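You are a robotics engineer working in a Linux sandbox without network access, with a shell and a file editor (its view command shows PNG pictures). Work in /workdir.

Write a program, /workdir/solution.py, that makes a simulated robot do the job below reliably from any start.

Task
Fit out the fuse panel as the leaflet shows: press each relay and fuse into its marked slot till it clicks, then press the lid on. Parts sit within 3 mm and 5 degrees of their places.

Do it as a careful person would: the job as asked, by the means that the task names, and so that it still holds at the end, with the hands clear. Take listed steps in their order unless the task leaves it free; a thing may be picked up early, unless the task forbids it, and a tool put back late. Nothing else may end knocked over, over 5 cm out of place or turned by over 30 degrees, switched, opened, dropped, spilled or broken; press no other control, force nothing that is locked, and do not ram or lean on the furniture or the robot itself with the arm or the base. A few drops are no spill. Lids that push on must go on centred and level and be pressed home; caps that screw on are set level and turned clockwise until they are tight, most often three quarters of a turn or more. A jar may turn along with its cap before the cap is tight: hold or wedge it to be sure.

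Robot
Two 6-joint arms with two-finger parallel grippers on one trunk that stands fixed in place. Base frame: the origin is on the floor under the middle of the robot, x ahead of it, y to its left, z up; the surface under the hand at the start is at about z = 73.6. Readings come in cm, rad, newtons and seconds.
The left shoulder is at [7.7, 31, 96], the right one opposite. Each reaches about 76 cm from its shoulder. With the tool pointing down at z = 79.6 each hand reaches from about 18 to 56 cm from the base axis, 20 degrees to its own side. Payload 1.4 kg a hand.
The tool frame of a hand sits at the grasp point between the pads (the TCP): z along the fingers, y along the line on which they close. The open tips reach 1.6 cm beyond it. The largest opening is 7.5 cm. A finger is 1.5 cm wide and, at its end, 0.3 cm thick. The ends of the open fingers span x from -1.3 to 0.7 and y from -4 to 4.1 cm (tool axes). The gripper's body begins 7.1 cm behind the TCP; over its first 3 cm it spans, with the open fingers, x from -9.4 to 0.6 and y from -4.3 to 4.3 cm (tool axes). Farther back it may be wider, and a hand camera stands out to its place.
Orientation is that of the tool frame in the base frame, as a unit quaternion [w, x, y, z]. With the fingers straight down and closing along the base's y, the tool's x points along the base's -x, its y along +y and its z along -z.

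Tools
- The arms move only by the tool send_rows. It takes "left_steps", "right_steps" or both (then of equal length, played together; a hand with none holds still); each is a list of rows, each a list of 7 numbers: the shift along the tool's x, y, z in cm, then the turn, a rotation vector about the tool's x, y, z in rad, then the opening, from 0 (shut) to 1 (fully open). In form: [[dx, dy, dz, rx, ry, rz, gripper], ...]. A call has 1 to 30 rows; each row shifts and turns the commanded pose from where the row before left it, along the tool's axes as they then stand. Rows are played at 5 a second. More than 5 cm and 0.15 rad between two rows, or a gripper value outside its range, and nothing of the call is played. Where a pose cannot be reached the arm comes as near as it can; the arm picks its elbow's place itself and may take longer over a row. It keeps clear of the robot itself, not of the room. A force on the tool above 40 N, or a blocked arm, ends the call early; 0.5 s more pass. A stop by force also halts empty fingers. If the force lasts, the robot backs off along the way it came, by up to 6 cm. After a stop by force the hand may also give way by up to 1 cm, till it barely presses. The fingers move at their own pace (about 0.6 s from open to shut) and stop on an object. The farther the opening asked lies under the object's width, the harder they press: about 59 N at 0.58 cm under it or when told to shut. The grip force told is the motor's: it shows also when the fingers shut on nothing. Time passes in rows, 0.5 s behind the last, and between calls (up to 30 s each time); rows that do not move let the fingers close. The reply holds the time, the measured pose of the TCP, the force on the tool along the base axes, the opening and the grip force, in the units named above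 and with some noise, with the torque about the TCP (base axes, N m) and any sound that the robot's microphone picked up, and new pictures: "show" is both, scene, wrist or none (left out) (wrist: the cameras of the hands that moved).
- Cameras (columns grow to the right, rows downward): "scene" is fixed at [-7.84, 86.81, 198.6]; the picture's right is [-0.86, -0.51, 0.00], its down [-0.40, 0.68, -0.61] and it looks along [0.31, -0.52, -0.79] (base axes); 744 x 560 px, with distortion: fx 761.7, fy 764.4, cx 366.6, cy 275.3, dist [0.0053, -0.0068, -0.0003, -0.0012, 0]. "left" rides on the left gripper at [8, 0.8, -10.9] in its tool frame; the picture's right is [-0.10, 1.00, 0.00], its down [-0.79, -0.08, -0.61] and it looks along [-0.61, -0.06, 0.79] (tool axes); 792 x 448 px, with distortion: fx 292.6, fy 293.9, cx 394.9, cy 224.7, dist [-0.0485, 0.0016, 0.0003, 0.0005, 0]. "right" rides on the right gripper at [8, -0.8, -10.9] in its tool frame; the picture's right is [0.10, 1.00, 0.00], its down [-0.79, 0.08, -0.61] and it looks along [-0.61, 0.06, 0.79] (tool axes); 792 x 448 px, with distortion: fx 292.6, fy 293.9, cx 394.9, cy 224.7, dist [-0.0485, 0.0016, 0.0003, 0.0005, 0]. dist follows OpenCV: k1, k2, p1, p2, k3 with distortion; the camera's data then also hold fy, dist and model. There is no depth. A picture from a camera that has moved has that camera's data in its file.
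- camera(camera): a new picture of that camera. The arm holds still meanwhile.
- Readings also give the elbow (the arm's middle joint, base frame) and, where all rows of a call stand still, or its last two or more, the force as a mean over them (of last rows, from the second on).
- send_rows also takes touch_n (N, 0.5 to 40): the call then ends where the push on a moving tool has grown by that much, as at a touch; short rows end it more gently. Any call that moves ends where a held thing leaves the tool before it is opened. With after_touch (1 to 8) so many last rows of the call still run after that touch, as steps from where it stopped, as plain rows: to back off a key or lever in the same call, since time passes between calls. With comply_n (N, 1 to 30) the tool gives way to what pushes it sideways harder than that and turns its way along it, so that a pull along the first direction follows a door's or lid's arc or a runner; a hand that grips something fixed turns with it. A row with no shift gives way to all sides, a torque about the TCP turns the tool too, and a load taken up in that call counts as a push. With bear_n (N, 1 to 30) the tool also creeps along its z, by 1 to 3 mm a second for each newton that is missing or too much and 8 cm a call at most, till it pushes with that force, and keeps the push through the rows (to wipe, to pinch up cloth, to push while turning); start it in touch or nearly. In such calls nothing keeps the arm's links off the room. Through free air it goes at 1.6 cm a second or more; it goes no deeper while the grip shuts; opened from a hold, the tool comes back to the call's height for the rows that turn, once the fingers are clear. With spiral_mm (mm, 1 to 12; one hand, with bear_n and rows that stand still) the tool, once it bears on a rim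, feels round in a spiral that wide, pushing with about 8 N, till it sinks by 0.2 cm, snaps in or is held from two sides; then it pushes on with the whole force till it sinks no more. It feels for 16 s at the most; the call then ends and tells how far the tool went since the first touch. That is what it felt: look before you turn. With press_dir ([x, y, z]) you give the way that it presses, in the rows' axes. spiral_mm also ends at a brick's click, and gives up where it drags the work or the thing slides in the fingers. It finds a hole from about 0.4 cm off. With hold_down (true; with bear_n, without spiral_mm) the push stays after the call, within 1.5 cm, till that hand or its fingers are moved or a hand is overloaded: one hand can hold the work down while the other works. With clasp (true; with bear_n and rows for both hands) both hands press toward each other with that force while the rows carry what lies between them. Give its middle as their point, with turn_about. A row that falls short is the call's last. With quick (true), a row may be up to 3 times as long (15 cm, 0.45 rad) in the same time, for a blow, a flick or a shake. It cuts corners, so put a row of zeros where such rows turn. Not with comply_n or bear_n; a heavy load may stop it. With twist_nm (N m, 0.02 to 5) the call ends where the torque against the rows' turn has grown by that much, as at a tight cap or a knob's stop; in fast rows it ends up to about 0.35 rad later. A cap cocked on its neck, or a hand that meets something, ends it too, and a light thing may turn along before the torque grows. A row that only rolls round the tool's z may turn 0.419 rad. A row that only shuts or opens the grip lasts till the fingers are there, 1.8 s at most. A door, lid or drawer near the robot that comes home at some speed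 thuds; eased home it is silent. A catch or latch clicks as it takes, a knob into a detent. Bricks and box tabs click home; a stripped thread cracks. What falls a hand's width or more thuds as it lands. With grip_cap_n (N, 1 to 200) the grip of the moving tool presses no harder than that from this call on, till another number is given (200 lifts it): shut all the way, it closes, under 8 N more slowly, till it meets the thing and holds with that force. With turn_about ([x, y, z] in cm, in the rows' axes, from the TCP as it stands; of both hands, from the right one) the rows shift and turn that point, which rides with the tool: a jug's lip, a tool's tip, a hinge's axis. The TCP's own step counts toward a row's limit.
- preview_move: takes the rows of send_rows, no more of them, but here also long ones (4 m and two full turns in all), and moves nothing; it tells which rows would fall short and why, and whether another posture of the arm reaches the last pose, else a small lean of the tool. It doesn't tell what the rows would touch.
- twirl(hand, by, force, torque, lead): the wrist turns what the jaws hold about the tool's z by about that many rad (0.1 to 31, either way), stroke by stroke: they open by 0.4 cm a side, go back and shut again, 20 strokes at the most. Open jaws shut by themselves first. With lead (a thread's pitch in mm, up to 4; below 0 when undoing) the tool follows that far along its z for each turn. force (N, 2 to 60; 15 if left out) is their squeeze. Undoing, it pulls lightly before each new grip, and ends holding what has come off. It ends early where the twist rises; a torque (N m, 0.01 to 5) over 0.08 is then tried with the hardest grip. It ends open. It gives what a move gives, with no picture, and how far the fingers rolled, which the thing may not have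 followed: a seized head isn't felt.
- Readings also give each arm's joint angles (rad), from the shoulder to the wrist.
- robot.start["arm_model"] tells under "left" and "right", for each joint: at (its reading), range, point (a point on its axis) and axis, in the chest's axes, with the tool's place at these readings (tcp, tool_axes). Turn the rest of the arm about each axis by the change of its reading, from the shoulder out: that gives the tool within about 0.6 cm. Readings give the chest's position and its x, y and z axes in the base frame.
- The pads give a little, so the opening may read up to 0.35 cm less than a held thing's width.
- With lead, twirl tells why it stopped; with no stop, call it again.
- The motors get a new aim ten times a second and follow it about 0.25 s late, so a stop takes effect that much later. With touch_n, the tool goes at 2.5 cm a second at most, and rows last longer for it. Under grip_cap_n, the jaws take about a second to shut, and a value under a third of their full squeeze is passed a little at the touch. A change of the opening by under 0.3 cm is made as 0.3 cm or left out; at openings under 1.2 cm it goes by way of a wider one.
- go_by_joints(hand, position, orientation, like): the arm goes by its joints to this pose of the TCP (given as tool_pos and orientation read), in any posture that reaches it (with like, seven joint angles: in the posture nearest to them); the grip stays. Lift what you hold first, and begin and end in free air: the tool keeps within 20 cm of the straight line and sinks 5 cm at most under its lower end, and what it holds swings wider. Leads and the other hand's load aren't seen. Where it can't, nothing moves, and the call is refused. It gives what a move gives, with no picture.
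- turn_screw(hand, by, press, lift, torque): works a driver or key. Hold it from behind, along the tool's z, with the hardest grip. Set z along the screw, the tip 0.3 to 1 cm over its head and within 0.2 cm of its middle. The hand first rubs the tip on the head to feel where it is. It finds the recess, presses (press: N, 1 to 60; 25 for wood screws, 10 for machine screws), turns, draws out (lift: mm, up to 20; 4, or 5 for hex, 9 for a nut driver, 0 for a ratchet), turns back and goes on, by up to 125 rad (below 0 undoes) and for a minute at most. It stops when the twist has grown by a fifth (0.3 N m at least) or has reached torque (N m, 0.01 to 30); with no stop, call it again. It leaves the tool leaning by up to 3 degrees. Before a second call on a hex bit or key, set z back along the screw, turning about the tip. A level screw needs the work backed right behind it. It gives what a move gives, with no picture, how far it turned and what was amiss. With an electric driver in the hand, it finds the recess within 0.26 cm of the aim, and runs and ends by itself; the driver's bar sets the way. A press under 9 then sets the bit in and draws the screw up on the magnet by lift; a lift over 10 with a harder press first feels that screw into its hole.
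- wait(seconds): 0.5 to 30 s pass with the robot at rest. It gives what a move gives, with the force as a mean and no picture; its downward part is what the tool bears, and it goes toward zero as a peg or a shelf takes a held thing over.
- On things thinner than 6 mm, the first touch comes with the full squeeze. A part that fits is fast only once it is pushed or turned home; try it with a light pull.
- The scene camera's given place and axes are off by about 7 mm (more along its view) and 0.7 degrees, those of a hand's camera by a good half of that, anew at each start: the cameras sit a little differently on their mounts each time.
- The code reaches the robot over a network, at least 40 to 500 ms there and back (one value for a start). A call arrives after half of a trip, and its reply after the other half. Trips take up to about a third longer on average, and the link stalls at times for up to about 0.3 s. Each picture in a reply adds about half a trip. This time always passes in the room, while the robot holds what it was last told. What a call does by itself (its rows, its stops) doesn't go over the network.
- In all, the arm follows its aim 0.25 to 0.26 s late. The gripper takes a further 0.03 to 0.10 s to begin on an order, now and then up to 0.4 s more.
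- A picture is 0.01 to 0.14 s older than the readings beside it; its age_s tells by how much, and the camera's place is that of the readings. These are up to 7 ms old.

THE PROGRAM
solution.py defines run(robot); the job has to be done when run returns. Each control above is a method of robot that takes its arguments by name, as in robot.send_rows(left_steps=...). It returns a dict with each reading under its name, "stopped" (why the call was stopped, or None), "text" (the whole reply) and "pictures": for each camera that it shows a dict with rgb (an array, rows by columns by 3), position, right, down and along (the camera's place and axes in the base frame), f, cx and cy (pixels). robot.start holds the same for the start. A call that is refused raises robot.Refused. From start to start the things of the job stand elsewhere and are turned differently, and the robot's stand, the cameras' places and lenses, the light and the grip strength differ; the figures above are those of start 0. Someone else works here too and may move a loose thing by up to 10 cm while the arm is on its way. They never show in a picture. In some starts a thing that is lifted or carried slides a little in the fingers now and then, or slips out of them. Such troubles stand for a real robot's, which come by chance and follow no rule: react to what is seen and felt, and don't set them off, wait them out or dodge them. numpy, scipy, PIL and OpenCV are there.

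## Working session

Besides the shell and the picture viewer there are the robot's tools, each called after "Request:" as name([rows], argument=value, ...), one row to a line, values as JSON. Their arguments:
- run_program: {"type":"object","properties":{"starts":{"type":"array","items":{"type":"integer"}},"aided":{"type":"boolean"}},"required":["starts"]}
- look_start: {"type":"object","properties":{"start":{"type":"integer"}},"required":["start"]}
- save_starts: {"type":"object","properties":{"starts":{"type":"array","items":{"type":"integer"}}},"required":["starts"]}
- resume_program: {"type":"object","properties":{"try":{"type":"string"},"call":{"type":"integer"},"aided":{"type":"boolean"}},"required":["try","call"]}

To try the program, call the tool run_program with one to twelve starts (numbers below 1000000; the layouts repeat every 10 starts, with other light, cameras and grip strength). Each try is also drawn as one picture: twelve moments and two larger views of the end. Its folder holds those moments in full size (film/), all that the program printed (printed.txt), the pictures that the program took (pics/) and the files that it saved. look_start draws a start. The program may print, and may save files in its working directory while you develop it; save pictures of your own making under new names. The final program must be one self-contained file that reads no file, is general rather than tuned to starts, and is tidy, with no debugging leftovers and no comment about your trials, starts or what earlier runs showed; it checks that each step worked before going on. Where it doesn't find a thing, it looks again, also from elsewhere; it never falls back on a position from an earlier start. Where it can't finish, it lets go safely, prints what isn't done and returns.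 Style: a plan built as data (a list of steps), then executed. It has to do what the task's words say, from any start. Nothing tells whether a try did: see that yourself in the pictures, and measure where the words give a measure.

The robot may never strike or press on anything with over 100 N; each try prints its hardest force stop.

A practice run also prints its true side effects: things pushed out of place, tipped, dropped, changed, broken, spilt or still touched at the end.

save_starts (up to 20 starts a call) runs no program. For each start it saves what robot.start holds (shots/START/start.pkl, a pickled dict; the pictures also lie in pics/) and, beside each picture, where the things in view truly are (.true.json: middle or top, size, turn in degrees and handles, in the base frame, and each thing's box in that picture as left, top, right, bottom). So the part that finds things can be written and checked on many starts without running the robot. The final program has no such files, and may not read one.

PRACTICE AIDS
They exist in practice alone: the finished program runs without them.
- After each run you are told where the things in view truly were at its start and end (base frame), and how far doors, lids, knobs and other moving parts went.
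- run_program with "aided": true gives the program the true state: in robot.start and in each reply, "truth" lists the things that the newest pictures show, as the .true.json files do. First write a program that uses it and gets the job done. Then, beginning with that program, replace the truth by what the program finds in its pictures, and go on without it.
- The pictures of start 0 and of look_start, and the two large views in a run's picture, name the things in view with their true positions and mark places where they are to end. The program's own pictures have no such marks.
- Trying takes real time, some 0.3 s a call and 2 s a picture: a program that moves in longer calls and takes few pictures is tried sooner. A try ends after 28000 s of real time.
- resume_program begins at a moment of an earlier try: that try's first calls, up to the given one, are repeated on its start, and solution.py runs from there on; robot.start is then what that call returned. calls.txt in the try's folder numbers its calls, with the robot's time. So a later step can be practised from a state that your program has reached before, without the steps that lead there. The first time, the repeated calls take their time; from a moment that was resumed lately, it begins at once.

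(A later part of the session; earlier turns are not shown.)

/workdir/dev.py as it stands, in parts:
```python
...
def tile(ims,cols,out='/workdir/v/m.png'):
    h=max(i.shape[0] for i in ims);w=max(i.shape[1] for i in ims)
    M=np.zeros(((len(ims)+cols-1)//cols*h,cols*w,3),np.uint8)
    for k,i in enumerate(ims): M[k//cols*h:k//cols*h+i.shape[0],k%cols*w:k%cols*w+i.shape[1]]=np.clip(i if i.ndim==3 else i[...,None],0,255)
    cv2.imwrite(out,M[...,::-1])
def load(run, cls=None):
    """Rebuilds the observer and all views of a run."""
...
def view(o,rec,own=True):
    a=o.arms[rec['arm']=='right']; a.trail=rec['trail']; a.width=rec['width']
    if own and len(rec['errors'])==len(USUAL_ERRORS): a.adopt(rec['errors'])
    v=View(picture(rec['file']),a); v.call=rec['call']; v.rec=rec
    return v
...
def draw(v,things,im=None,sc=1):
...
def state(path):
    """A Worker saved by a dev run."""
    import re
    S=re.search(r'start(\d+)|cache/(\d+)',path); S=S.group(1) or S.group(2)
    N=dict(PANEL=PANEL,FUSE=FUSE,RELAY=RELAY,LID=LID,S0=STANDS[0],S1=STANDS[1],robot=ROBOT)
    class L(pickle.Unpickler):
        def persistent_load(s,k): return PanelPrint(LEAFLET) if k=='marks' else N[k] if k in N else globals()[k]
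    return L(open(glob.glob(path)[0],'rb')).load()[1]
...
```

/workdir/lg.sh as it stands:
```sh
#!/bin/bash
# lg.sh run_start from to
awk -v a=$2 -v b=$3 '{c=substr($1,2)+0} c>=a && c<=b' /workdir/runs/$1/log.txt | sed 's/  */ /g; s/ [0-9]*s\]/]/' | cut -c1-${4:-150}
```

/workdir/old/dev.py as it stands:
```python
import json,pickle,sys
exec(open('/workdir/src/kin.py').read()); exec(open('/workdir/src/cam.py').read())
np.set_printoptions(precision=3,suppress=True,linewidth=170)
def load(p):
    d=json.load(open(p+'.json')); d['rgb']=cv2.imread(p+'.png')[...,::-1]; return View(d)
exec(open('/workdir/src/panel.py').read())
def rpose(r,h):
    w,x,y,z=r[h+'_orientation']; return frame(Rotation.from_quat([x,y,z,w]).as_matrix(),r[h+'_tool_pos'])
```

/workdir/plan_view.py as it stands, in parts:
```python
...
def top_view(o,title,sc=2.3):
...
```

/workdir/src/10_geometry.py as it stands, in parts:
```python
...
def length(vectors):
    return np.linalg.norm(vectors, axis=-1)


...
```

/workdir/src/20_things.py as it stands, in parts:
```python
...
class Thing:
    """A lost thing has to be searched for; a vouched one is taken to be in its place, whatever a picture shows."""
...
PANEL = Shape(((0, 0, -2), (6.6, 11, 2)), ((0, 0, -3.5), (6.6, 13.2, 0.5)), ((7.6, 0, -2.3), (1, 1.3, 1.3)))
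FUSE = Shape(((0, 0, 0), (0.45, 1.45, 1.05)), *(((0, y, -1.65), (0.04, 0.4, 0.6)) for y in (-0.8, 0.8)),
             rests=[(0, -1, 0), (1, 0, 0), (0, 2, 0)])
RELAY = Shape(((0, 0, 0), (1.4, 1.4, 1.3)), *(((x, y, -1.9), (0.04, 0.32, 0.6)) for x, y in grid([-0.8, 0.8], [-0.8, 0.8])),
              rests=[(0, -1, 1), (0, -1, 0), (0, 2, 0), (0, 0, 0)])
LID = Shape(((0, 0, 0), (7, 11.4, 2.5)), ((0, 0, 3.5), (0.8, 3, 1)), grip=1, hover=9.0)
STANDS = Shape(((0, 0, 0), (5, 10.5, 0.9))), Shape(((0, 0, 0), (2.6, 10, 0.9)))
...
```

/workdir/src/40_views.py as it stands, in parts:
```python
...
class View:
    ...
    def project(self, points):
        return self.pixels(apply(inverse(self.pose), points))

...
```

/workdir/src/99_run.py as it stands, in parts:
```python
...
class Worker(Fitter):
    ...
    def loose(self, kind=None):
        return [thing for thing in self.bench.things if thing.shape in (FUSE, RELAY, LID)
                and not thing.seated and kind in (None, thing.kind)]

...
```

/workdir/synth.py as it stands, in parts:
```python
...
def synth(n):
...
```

```bash
cd /workdir && cat dev.py | head -60; ls runs/028_start16/pics | sed -n '1,5p'; bash lg.sh 028_start16 513 552 170 | grep  "snap\|settled"; bash lg.sh 028_start22 499 528 170 | grep "snap\|settled"
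```

```text
import os
os.environ['OMP_NUM_THREADS']=os.environ['OPENBLAS_NUM_THREADS']='1'
import json,pickle,sys,glob,time
for f in sorted(glob.glob('/workdir/src/[0-9]*.py')): exec(compile(open(f).read(),f,'exec'))
np.set_printoptions(precision=2,suppress=True,linewidth=200)
def picture(p):
    d=json.load(open(p+'.json')); d['rgb']=cv2.imread(p+'.png')[...,::-1]; return d
class Fake:
    def __init__(s,start): s.start=start
def shot(n): return Fake(pickle.load(open(f'/workdir/shots/{n}/start.pkl','rb')))
def tile(ims,cols,out='/workdir/v/m.png'):
    h=max(i.shape[0] for i in ims);w=max(i.shape[1] for i in ims)
    M=np.zeros(((len(ims)+cols-1)//cols*h,cols*w,3),np.uint8)
    for k,i in enumerate(ims): M[k//cols*h:k//cols*h+i.shape[0],k%cols*w:k%cols*w+i.shape[1]]=np.clip(i if i.ndim==3 else i[...,None],0,255)
    cv2.imwrite(out,M[...,::-1])
def load(run, cls=None):
    """Rebuilds the observer and all views of a run."""
    d=pickle.load(open(f'/workdir/runs/{run}/log.pkl','rb'))
    o=(cls or Observer)(Fake(d['start'])); o.d=d; o.run=run
    fs=sorted((f for f in glob.glob(f'/workdir/runs/{run}/pics/*.png') if 'scene' not in f),key=lambda f:(int(f.split('/')[-1].split('_')[0]),f))
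    k=-1;last=None
    for rec in d['views']:
        if (rec['call'],rec['arm'])!=last:
            k+=1;last=rec['call'],rec['arm']
            pos=(d['calls'][rec['call']-1][1] if rec['call'] else d['start'])[rec['arm']+'_tool_pos']
            def ok(f):
                j=json.load(open(f[:-4]+'.json')); return rec['arm'] in f and length((camera_pose(j)@inverse(o.arms[rec['arm']=='right'].nominal_mount))[:3,3]-pos)<.1
            while k<len(fs) and not ok(fs[k]): k+=1
        rec['file']=fs[k][:-4] if k<len(fs) else None
    return o
def view(o,rec,own=True):
    a=o.arms[rec['arm']=='right']; a.trail=rec['trail']; a.width=rec['width']
    if own and len(rec['errors'])==len(USUAL_ERRORS): a.adopt(rec['errors'])
    v=View(picture(rec['file']),a); v.call=rec['call']; v.rec=rec
    return v
def truth(o,upto=None):
    T={}
    for r in [o.d['start']]+[c[1] for c in o.d['calls'][:upto]]:
        for t in r.get('truth',[]): T[(t['name'],*t['centre'])]=t
    return list(T.values())
def calibrated(run,cls=None):
    G,E=pickle.load(open('/workdir/v/calib.pkl','rb'))[run]
    o=load(run,cls)
    for a,e in zip(o.arms,E): a.adopt(e)
    o.views=[view(o,r,False) for r in o.d['views']]
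    o.panel=Thing('panel',PANEL,G); o.bench.things.append(o.panel); o.bench.level=G[2,3]-4; o.bench.chart(o.views)
    return o
def draw(v,things,im=None,sc=1):
    im=cv2.resize(v.rgb,None,fx=sc,fy=sc,interpolation=cv2.INTER_CUBIC) if im is None else im
    for t in things:
        for box in apply(t.pose,t.shape.corners):
            if apply(inverse(v.pose),box)[:,2].min()<2: continue
            p=(v.project(box)+.5)*sc-.5
            for i in range(8):
                for b in (1,2,4):
                    if not i&b: cv2.line(im,tuple((p[i]*16).astype(int).tolist()),tuple((p[i|b]*16).astype(int).tolist()),(255,0,255),1,cv2.LINE_AA,4)
    return im
def true_pose(t):
    y=np.radians(t['yaw']); c=np.array(t['centre'],float)
    if t['name']=='maxi fuse': y+=np.pi/2
000_left.json
000_left.png
000_right.json
000_right.png
000_scene.json
[515] snap 514 [-0. -0.03 -0.11 -0.08 0.06 0.01] 0.68
[516] snap 516 [-0.01 -0.06 -0.06 1.03 0.07 0.01] 0.64
[519] settled [-0.46 -0.04 -1.01 -0.05 -0.07 -0.27]
[526] snap 525 [-0.01 -0. -0.1 0.38 0.07 0.01] 0.79
[530] settled [-0.38 -0.06 -0.76 -0.13 0.23 0. ]
[537] snap 536 [-0.02 -0.03 -0.14 -0.38 0.08 -0.01] 0.75
[541] settled [-0.82 0.09 -0.32 -0.34 -1.12 0.27]
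[548] snap 547 [-0.01 0.01 -0.12 -0.55 0.08 0. ] 0.82
[550] settled [ 0.15 -0.05 0.05 -0.04 0.05 -0. ]
[502] snap 501 [ 0.02 -0.5 -0.54 -1.33 -0.07 0.02] 0.49
[502] snap 501 [-0. -0.18 -0.54 0.51 -0.01 -0.03] 0.38
[506] settled [-0.71 0.11 -0.35 -0.19 -0.71 0.08]
[513] snap 512 [ 0.02 -0.58 -0.41 -1.33 -0.05 0.01] 0.61
[517] settled [-0.72 0.04 -0.29 -0.04 -0.63 0.1 ]
[524] snap 523 [ 0.02 -0.53 -0.55 -1.88 -0.05 0.02] 0.54
[524] snap 523 [-0.01 -0.17 -0.56 0.56 -0. -0.05] 0.38
[528] settled [-0.56 0.06 -0.34 -0.13 -0.45 0.1 ]
```

```bash
cd /workdir && sed -n 60,120p dev.py; cat > /tmp/a.py <<'E'
from dev import *
ims=[]
for run,calls in (('028_start16',(514,516,547,551)),('028_start22',(501,512,523,551))):
    o=load(run)
    for r in o.d['views']:
        if r['call'] in calls:
            v=view(o,r); SH=[PANEL,FUSE,RELAY,LID,*STANDS]
            th=[Thing(k,SH[s],p) for k,s,p,_ in r['things']]
            if r['snaps']: 
                sn=r['snaps'][0]; th=[Thing('',FUSE,sn[5])]+[t for t in th if t.shape is not FUSE]; c=v.project(sn[5][None,:3,3])[0]
            else: c=np.array([396,260])
            im=draw(v,th,sc=2); x,y=(c*2).astype(int); x=np.clip(x,200,1584-200);y=np.clip(y,200,896-200)
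            ims.append(im[y-200:y+200,x-200:x+200]); print(run,r['call'])
tile(ims,4)
E
python3 - < /tmp/a.py
```

```text
    if t['name']=='maxi fuse': y+=np.pi/2
    if t['name'] in('maxi fuse','relay'): c-=.6*heading(y)
    return c,y
def stocked(run,cls=None):
    o=calibrated(run,cls); S=[PANEL,FUSE,RELAY,LID,*STANDS]
    o.bench.things=[o.panel]+[Thing(k,[s for s in S if np.allclose(s.half,b[0,1],atol=.15)][0],p) for k,b,p in pickle.load(open('/workdir/v/stock.pkl','rb'))[run][1:]]
    o.bench.chart(o.views); return o
def crop(v,t,size=160,cm=7,lines=True):
    c=v.project(t.place); r=cm/2*v.lens[0,0]/apply(inverse(v.pose),t.place)[2]; sc=size/2/r
    w=copy(v); A=np.array([[sc,0,size/2-sc*c[0]],[0,sc,size/2-sc*c[1]],[0,0,1]]); w.lens=A@v.lens; w.rgb=cv2.warpAffine(v.rgb,A[:2],(size,size),flags=cv2.INTER_CUBIC)
    return draw(w,[t] if lines else [])
def state(path):
    """A Worker saved by a dev run."""
    import re
    S=re.search(r'start(\d+)|cache/(\d+)',path); S=S.group(1) or S.group(2)
    N=dict(PANEL=PANEL,FUSE=FUSE,RELAY=RELAY,LID=LID,S0=STANDS[0],S1=STANDS[1],robot=ROBOT)
    class L(pickle.Unpickler):
        def persistent_load(s,k): return PanelPrint(LEAFLET) if k=='marks' else N[k] if k in N else globals()[k]
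    return L(open(glob.glob(path)[0],'rb')).load()[1]
def surveyed(run):
    """The Worker after take_stock, with the survey's views."""
    W=state(f'runs/{run}/state4_*.pkl'); n=int(glob.glob(f'runs/{run}/state4_*.pkl')[0].split('_')[-1][:-4])
    o=load(run); o.arms=W.arms; W.o=o
    W.views=[view(o,r,False) for r in o.d['views'] if r['call']<=n]
    return W
def save(W,path):
    N=dict(PANEL=PANEL,FUSE=FUSE,RELAY=RELAY,LID=LID,S0=STANDS[0],S1=STANDS[1],robot=W.robot)
    class Sv(pickle.Pickler):
        def persistent_id(s,o):
            if o is ROBOT: return 'robot'
            if isinstance(o,PanelPrint): return 'marks'
            if isinstance(o,Shape): return next((k for k,v in N.items() if v is o),None)
            if isinstance(o,type) and o.__module__==Arm.__module__: return o.__name__
    Sv(open(path,'wb')).dump((4,W))
ROBOT=Fake(None)
028_start16 514
028_start16 516
028_start16 547
028_start16 551
028_start22 501
028_start22 512
028_start22 523
```

View /workdir/v/m.png

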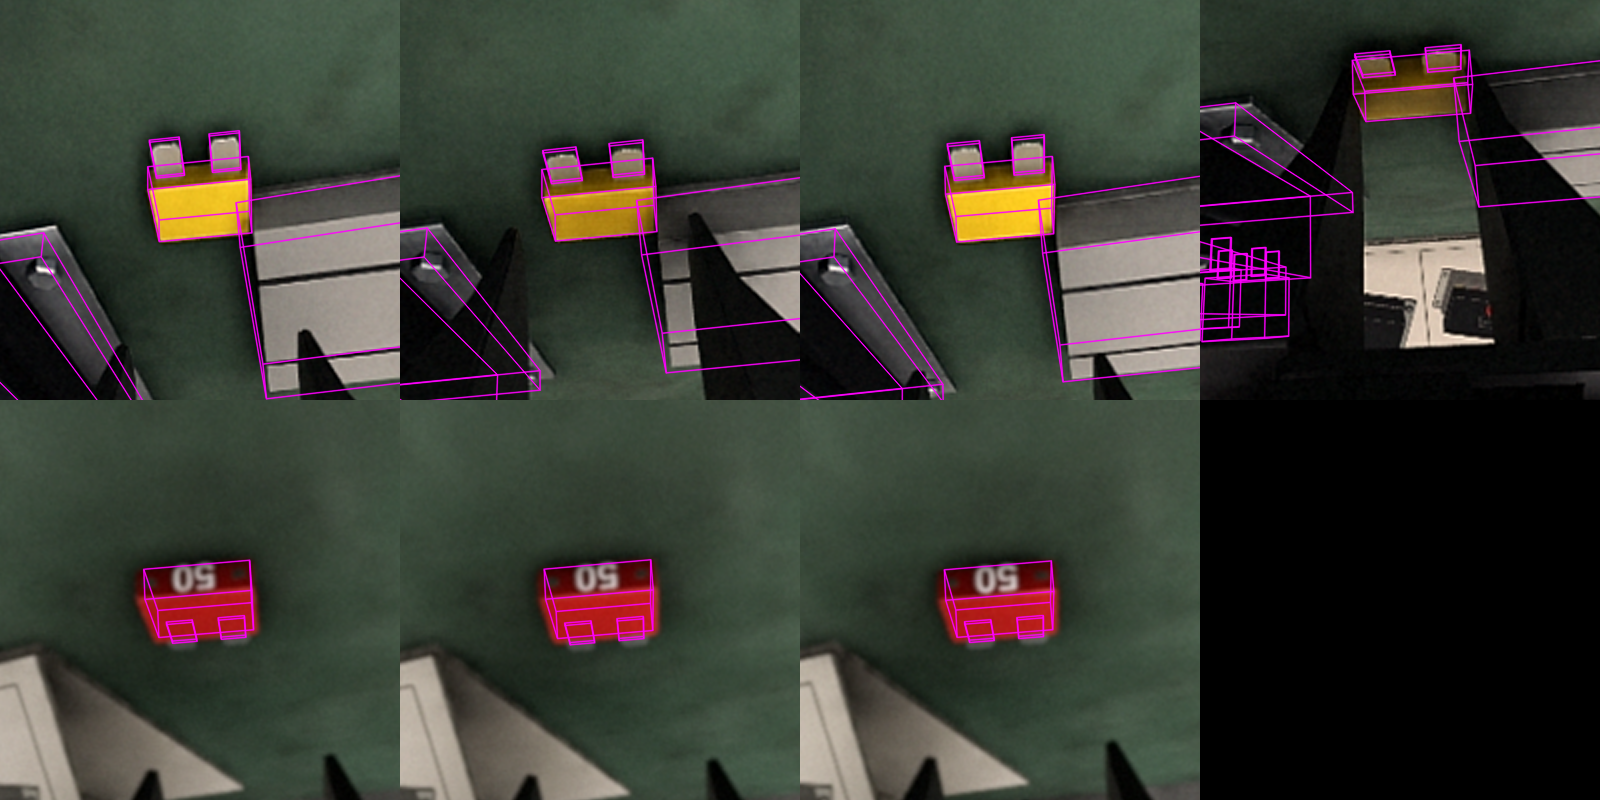

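```bash
cd /workdir && grep calib runs/028_start22/log.txt | cut -c1-170; cat src/82_looking.py
```

```text
[6 18s] calib [3, 2] [51.88  0.02 78.44] [-1.31] rms [0.03 0.06 0.04 0.03 0.07 0.04]
[18 72s] calib [3, 5] [51.68 -0.32 78.38] [-1.28] rms [0.03 0.05 0.04 0.06 0.07 0.03]
[39 149s] calib [12, 14] [51.78 -0.24 78.21] [-1.15] rms [0.05 0.04 0.05 0.08 0.11 0.06]
# ---------------------------------------------------------------- looking

SIGHTING_NOISE = np.array([0.04, 0.04, 0.06, 0.0016, 0.0016, 0.0016])
PANEL_MARKS = grid(np.linspace(-5.5, 5.5, 5), np.linspace(-10, 10, 7), [0])


class Observer(Mover):
    """Finds the things on the bench, and learns the arms' errors from pictures of the panel."""

    def __init__(self, robot):
        super().__init__(robot)
        self.views = [arm.look() for arm in self.arms]
        self.open_view = dict(zip(self.arms, self.views))
        self.marks = PanelPrint(LEAFLET)
        self.panel = None

    def look_from(self, arm, posture, alone=True):
        arm.opening = FULL_OPENING
        self.travel(arm, posture, alone=alone, still=1, show="wrist")
        return arm.look()

    def find_panel(self):
        for lean, yaws in ((0.7, (-0.7, 0.0, 0.7)), (0.35, (1.1, 0.35, -0.35, -1.1)), (0.9, (-0.9, -0.2, 0.2, 0.9))):
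            for arm, yaw in product(self.arms, yaws):
                pose = frame(tool_axes(yaw, lean))
                wrist = arm.kin.base + 24 * heading(arm.kin.rest[0]) + 24 * UP
                posture = arm.kin.solve(shifted(pose, wrist - apply(pose, arm.kin.wrist)))
                if arm.kin.margin(posture) > 0.05 and abs(yaw - posture[0]) < 1.3:
                    self.views.append(self.look_from(arm, posture, alone=False))
            if self.spot_panel():
                return self.take_in([], 70)
        raise Setback("the panel is not in sight")

    def spot_panel(self):
        for offset in (0, 3, -3, 6, -6):
            guesses = [(score, pose, view) for view in self.views
                       for score, pose in self.marks.find(view, self.bench.level + PANEL_HEIGHT + offset)]
            for _, pose, view in sorted(guesses, key=lambda guess: -guess[0])[:4]:
                if self.sight(view, pose, 12):
                    self.panel = Thing("panel", PANEL, pose)
                    self.bench.things.append(self.panel)
                    self.calibrate()
                    return True
        return False

    def sight(self, view, pose, reach):
        """Measures the panel's pose in the view's camera, if enough of it shows within reach pixels of the guess."""
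        local, view.sighting = inverse(view.pose) @ pose, None
        if sample(view.clear, view.pixels(apply(local, PANEL_MARKS))).mean() > 0.6:
            local = self.marks.search(view, local, reach) if reach else local
            local, share, information = self.marks.align(view, local, view.clear)
            if share > 0.7 and (not reach or sample(view.clear, view.pixels(apply(local, PANEL_MARKS))).mean() > 0.84):
                spread = np.linalg.inv(information + 1e-3 * np.eye(6)) + np.diag(SIGHTING_NOISE ** 2)
                view.sighting = local, np.linalg.inv(np.linalg.cholesky(spread))
        return view.sighting is not None

    def take_in(self, views, reach):
        """Adds views to the calibration and the chart. Sightings that disagree with the rest are made again."""
        self.views += views
        for view in self.views:
            if not view.sighting:
                self.sight(view, self.panel.pose, reach)
        self.calibrate()
        for view in self.views:
            if not view.sighting or length((view.pose @ view.sighting[0])[:3, 3] - self.panel.place) > 0.5:
                self.sight(view, self.panel.pose, 0)
        self.calibrate()
        self.bench.chart(self.views)

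    def calibrate(self):
        """Finds the arms' errors and the panel's pose that agree best with all sightings."""
        groups = []
        for arm in self.arms:
            seen = [(view.joints, view.trail, *view.sighting) for view in self.views if view.arm is arm and view.sighting]
            groups.append([np.array(column) for column in zip(*seen)])

        def misfit(values):
            terms = [values[4:]]
            for arm, group, errors in zip(self.arms, groups, USUAL_ERRORS + values[4:].reshape(2, -1) * ERROR_SPREAD):
                if group:
                    joints, trail, local, weight = group
                    off = difference(level_pose(values[3], values[:3]), arm.camera(joints, trail, errors) @ local)
                    off = (weight @ off[..., None])[..., 0]
                    terms.append((off / (1 + (off ** 2).sum(axis=1, keepdims=True) / 25) ** 0.4).ravel())
            return np.concatenate(terms)

        first = np.concatenate([self.panel.place, rotvec(self.panel.pose)[2:],
                                *((arm.errors - USUAL_ERRORS) / ERROR_SPREAD for arm in self.arms)])
        values = least_squares(misfit, first, x_scale="jac", max_nfev=40).x
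        self.panel.pose = level_pose(values[3], values[:3])
        self.bench.level = values[2] - PANEL_HEIGHT
        for arm, errors in zip(self.arms, USUAL_ERRORS + values[4:].reshape(2, -1) * ERROR_SPREAD):
            arm.adopt(errors)
        for view in self.views:
            view.correct()

    def vantages(self, arm, heights, count=5000):
        """Postures of all sorts that keep the hand well clear, at the given heights over the bench."""
        draw = self.random.uniform
        swing = draw(-2.1, 2.1, count)
        place = arm.kin.base * [1, 1, 0] + draw(10, 62, (count, 1)) * heading(swing)
        pose = frame(tool_axes(swing + draw(-1.9, 1.9, count), draw(-0.8, 1.0, count)), place)
        pose = raised(pose @ frame(rot(np.outer(draw(-0.25, 0.25, count), [1, 0, 0]))), self.bench.level + draw(*heights, count))
        postures = arm.kin.solve(pose)
        postures = postures[arm.kin.margin(postures) > 0.16]
        return postures[self.bench.without().clearance(arm, postures, FULL_OPENING, self.partner_balls(arm)) > 3.5]

    def visibility(self, arm, postures, points):
        """How many pixels a level square cm at each point would get, and how steeply it would be seen."""
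        view, cameras = self.open_view[arm], arm.kin.forward(postures) @ arm.mount
        local = apply(inverse(cameras), points)
        shown = sample(cv2.erode(view.clear, np.ones((15, 15)), borderValue=0), view.pixels(local)) * (local[..., 2] > 8)
        rays = cameras[:, None, :3, 3] - points
        plate = apply(self.bench.chest, PLATE_CENTRE) + PLATE_HALF * UP
        crossing = points + rays * (plate[2] - points[:, 2:]) / rays[..., 2:]
        shown = shown * np.any(np.abs(crossing - plate)[..., :2] > PLATE_HALF[:2], axis=-1)
        steep = rays[..., 2] / length(rays)
        return shown * steep * (view.lens[0, 0] / length(rays)) ** 2, steep

    def visit(self, stops):
        """Takes a picture at each (arm, posture), always going on to the nearest."""
        stops, views = list(stops), []
        while stops:
            last = views[-1].arm if views else None
            ways = [np.abs(posture - arm.posture).max() + 9 * (arm is not last) for arm, posture in stops]
            arm, posture = stops.pop(int(np.argmin(ways)))
            try:
                views.append(self.look_from(arm, posture))
            except Setback:
                continue
        return views

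    def scan(self, points, count, heights=(20, 36)):
        """Pictures that together show the points from above and from different sides."""
        stops, worth, eyes = [], [], []
        for arm in self.arms:
            postures = self.vantages(arm, heights)[:500]
            if len(postures):
                density, steep = self.visibility(arm, postures, points)
                stops += [(arm, posture) for posture in postures]
                worth.append(np.sqrt(np.minimum(density / 120, 1)) * steep)
                eyes.append(apply(arm.kin.forward(postures), arm.mount[:3, 3]))
        if not stops:
            raise Setback("there is no room to look around")
        worth, eyes, need, chosen = np.vstack(worth), np.vstack(eyes), np.ones(len(points)), []
        for _ in range(count):
            best = np.argmax(worth ** 2 @ need)
            chosen.append(stops[best])
            need *= 1 - 0.85 * worth[best] ** 2
            worth *= np.minimum(length(eyes - eyes[best]) / 14, 1)[:, None]
        return self.visit(chosen)

    def bench_points(self):
        points = apply(self.panel.pose, grid(np.arange(-32, 25, 4), np.arange(-60, 61, 4), [-PANEL_HEIGHT]))
        return points[look_up(self.bench.top, points)]

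    def survey(self):
        self.take_in(self.scan(self.bench_points(), 9), 40)
        self.choose_parking()

    def fill_gaps(self):
        """Looks at the part of the bench that has been seen worst."""
        points = self.bench_points()
        seen = look_up(sum(self.bench.sharpness(view) for view in self.views), points)
        self.take_in(self.scan(points[seen <= np.median(seen)], 6, (14, 36)), 40)

    def learn_errors(self):
        """Looks at the panel from those postures that tell the most about each arm."""
        stops = []
        for arm in self.arms:
            postures = self.vantages(arm, (9, 26), 20000)
            density = self.visibility(arm, postures, apply(self.panel.pose, PANEL_MARKS))[0]
            worth = np.minimum(density.mean(axis=1) / 130, 1) * ((density > 0).mean(axis=1) > 0.8)
            order = np.argsort(-worth)[:300]
            postures, worth = postures[order], worth[order]
            seen = [inverse(arm.camera(postures, 0, arm.errors + errors)) @ self.panel.pose
                    for errors in np.vstack([0 * ERROR_SPREAD, 0.01 * np.diag(ERROR_SPREAD)])]
            slopes = np.stack([difference(seen[0], other) * 100 / SIGHTING_NOISE for other in seen[1:]], axis=-1)
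            gains = np.swapaxes(slopes, 1, 2) @ slopes * worth[:, None, None] ** 3
            known = np.eye(len(ERROR_SPREAD))
            for _ in range(9):
                best = np.linalg.slogdet(known + gains)[1].argmax()
                known = known + gains[best]
                gains[best] = 0
                stops.append((arm, postures[best]))
        self.take_in(self.visit(stops), 40)
```

```bash
cd /workdir && cat plan_view.py synth.py | head -70; cat > /tmp/a.py <<'E'
from plan_view import *
ims=[]
for S in (57,12,1):
    o=state(f'cache/{S}.pkl'); ims.append(top_view(o))
    print(S,[(t.kind,round(min(length((t.place-a.kin.base)[:2]) for a in o.arms))) for t in o.loose() if t.shape is LID or min(length((t.place-a.kin.base)[:2]) for a in o.arms)>68])
tile(ims,3); print(ims[0].shape)
E
python3 - < /tmp/a.py
```

```text
from dev import *
def top_view(o,title,sc=2.3):
    im=np.zeros((*MAP_SIZE[::-1],3),np.uint8); b=o.bench
    im[b.top]=(40,70,50); im[b.bare]=(70,120,85); im[b.fixed==TALL]=(90,40,90); im[b.fixed==WALL]=(25,25,40)
    fill_hull(im,cells(apply(b.chest,CORNERS*PLATE_HALF)),(110,110,130))
    for t in b.things:
        for k,box in enumerate(apply(t.pose,t.shape.corners)): fill_hull(im,cells(box),(255,255,255) if k and t.kind!='panel' else COLOURS.get(t.kind,(200,200,200) if t.kind=='stand' else (0,0,0)))
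    for a in o.arms:
        for r in (3,60,75): cv2.circle(im,tuple(cells(a.kin.base).astype(int).tolist()),int(r/CELL),(255,255,0),1)
    im=np.ascontiguousarray(im[20:-20,100:600].transpose(1,0,2)[::-1,::-1]); im=cv2.resize(im,None,fx=sc*CELL,fy=sc*CELL,interpolation=cv2.INTER_AREA)
    cv2.putText(im,title,(3,14),0,.5,(255,255,0)); return im
if __name__=='__main__': tile([top_view(stocked(f'011_start{s}',Planner),s,3) for s in sys.argv[1:]],2)
"""synthetic Worker states for saved shots, by moving a cached state of the same layout"""
from dev import *
REF={0:0,1:11,2:2,3:3,4:14,5:5,6:16,7:7,8:18,9:9}
def parts(n):
    T={}
    for f in glob.glob(f'/workdir/shots/{n}/pics/*.true.json'):
        for t in json.load(open(f))['things']:
            if t['name'] in('relay','maxi fuse','fuse panel lid'): T[(t['name'],*t['centre'])]=t
    P=np.array([true_pose(t)[0] for t in T.values()]); return P[:,0]+1j*P[:,1],min(t['foot_top_z'][0] for t in T.values())
def placement(n,W):
    p,level=parts(n); Q=np.array([t.place for t in W.bench.things[3:]]); c=Q[:,0]+1j*Q[:,1]; best=(9e9,)
    for i,j in product(range(len(c)),repeat=2):
        for k,l in ((0,-1),(1,-2),(3,-3)):
            if i!=j and abs(abs(c[i]-c[j])-abs(p[k]-p[l]))<.6:
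                a=(p[k]-p[l])/(c[i]-c[j]); a/=abs(a); b=p[k]-a*c[i]; e=np.minimum(np.abs((a*c+b)[:,None]-p).min(0),2).mean()
                if e<best[0]: best=e,a,b
    e,a,b=best; assert e<.7,(n,e); return level_pose(np.angle(a),[b.real,b.imag,level-W.bench.level])
def synth(n):
    R=state(f'cache/{REF[n%10]}.pkl'); M=placement(n,R); W=Worker(shot(n)); b=W.bench
    b.things=R.bench.things; W.panel=R.panel; b.level=R.bench.level+M[2,3]
    for t in b.things: t.pose=M@t.pose; t.lost=False
    rect=lambda x,y:fill_hull(blank_map(),cells(apply(W.panel.pose,grid(x,y,[0]))),1)>0
    b.top=rect([-40,48],[-64,64]); A=np.column_stack([M[:2,:2],cells(apply(M,[*MAP_ORIGIN,0]))])
    tall=(cv2.warpAffine((R.bench.fixed==TALL).astype(np.uint8),A,MAP_SIZE)>0)&rect([17,48],[-35,35]); b.bare=b.top&~tall
    room=fill_hull(blank_map(),np.vstack([np.argwhere(b.top)[:,::-1],cells(b.robot_outline)]),1)>0
    b.inland=distance_to((fill_hull(blank_map(),cells(apply(b.chest,CORNERS*PLATE_HALF)),1)>0)|~b.top)
    b.fixed=np.where(room,tall*TALL,WALL).astype(np.float32); W.choose_parking(); W.views=[]; return W
if __name__=='__main__':
    for L in range(10):
        R=state(f'cache/{REF[L]}.pkl'); C=[]
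        for n in range(L,100,10):
            M=placement(n,R); P=M@R.panel.pose; v=np.array([*P[:2,3],np.degrees(rotvec(P)[2])])
            far=sorted(round(min(length(apply(M,t.place)[:2]-[6,y]) for y in(30,-30))) for t in R.bench.things if t.small)[-3:]
            for c in C:
                if length(c[0]-v)<3: c[1].append(n); break
            else: C.append((v,[n],far))
        print(' | '.join(f"{c[1][0]}x{len(c[1])} {c[0].round().astype(int)} {c[2]}" for c in C))Traceback (most recent call last):
  File "<stdin>", line 4, in <module>
TypeError: top_view() missing 1 required positional argument: 'title'
```

View /workdir/v/m.png

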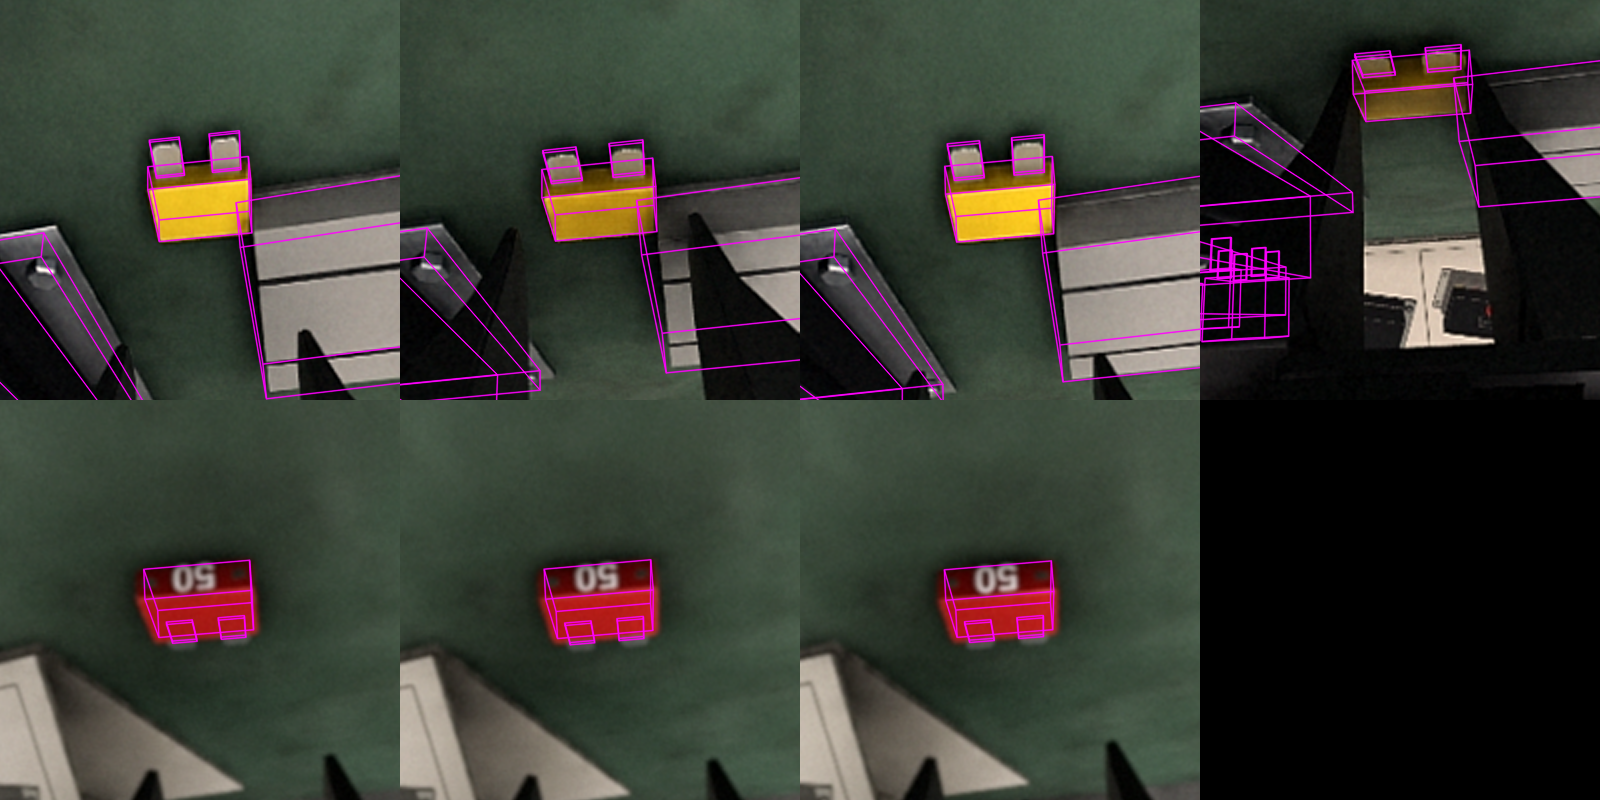

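```bash
cd /workdir && cat > /tmp/a.py <<'E'
from plan_view import *
from synth import synth
ims=[]
for S in (57,12,1,8,28,80):
    o=state(f'cache/{S}.pkl') if S in (57,12,1) else synth(S); ims.append(top_view(o,str(S),2.3))
    print(S,[(t.kind,round(min(length((t.place-a.kin.base)[:2]) for a in o.arms))) for t in o.loose() if t.shape is LID or min(length((t.place-a.kin.base)[:2]) for a in o.arms)>68])
tile(ims,3); print(ims[0].shape)
E
python3 - < /tmp/a.py
```

```text
57 [('lid', 73), ('50 A', 75), ('50 A', 69)]
12 [('lid', 72), ('30 A', 76), ('50 A', 72), ('50 A', 81), ('40 A', 72), ('60 A', 79)]
1 [('lid', 44), ('30 A', 79), ('50 A', 87), ('40 A', 77), ('60 A', 70)]
8 [('lid', 67), ('50 A', 82), ('20 A', 78), ('50 A', 77), ('40 A', 71), ('60 A', 81)]
28 [('lid', 68), ('50 A', 81), ('20 A', 76), ('50 A', 78), ('40 A', 70), ('60 A', 81)]
80 [('lid', 68), ('20 A', 74), ('30 A', 69), ('20 A', 72), ('40 A', 69), ('50 A', 80)]
(288, 506, 3)
```

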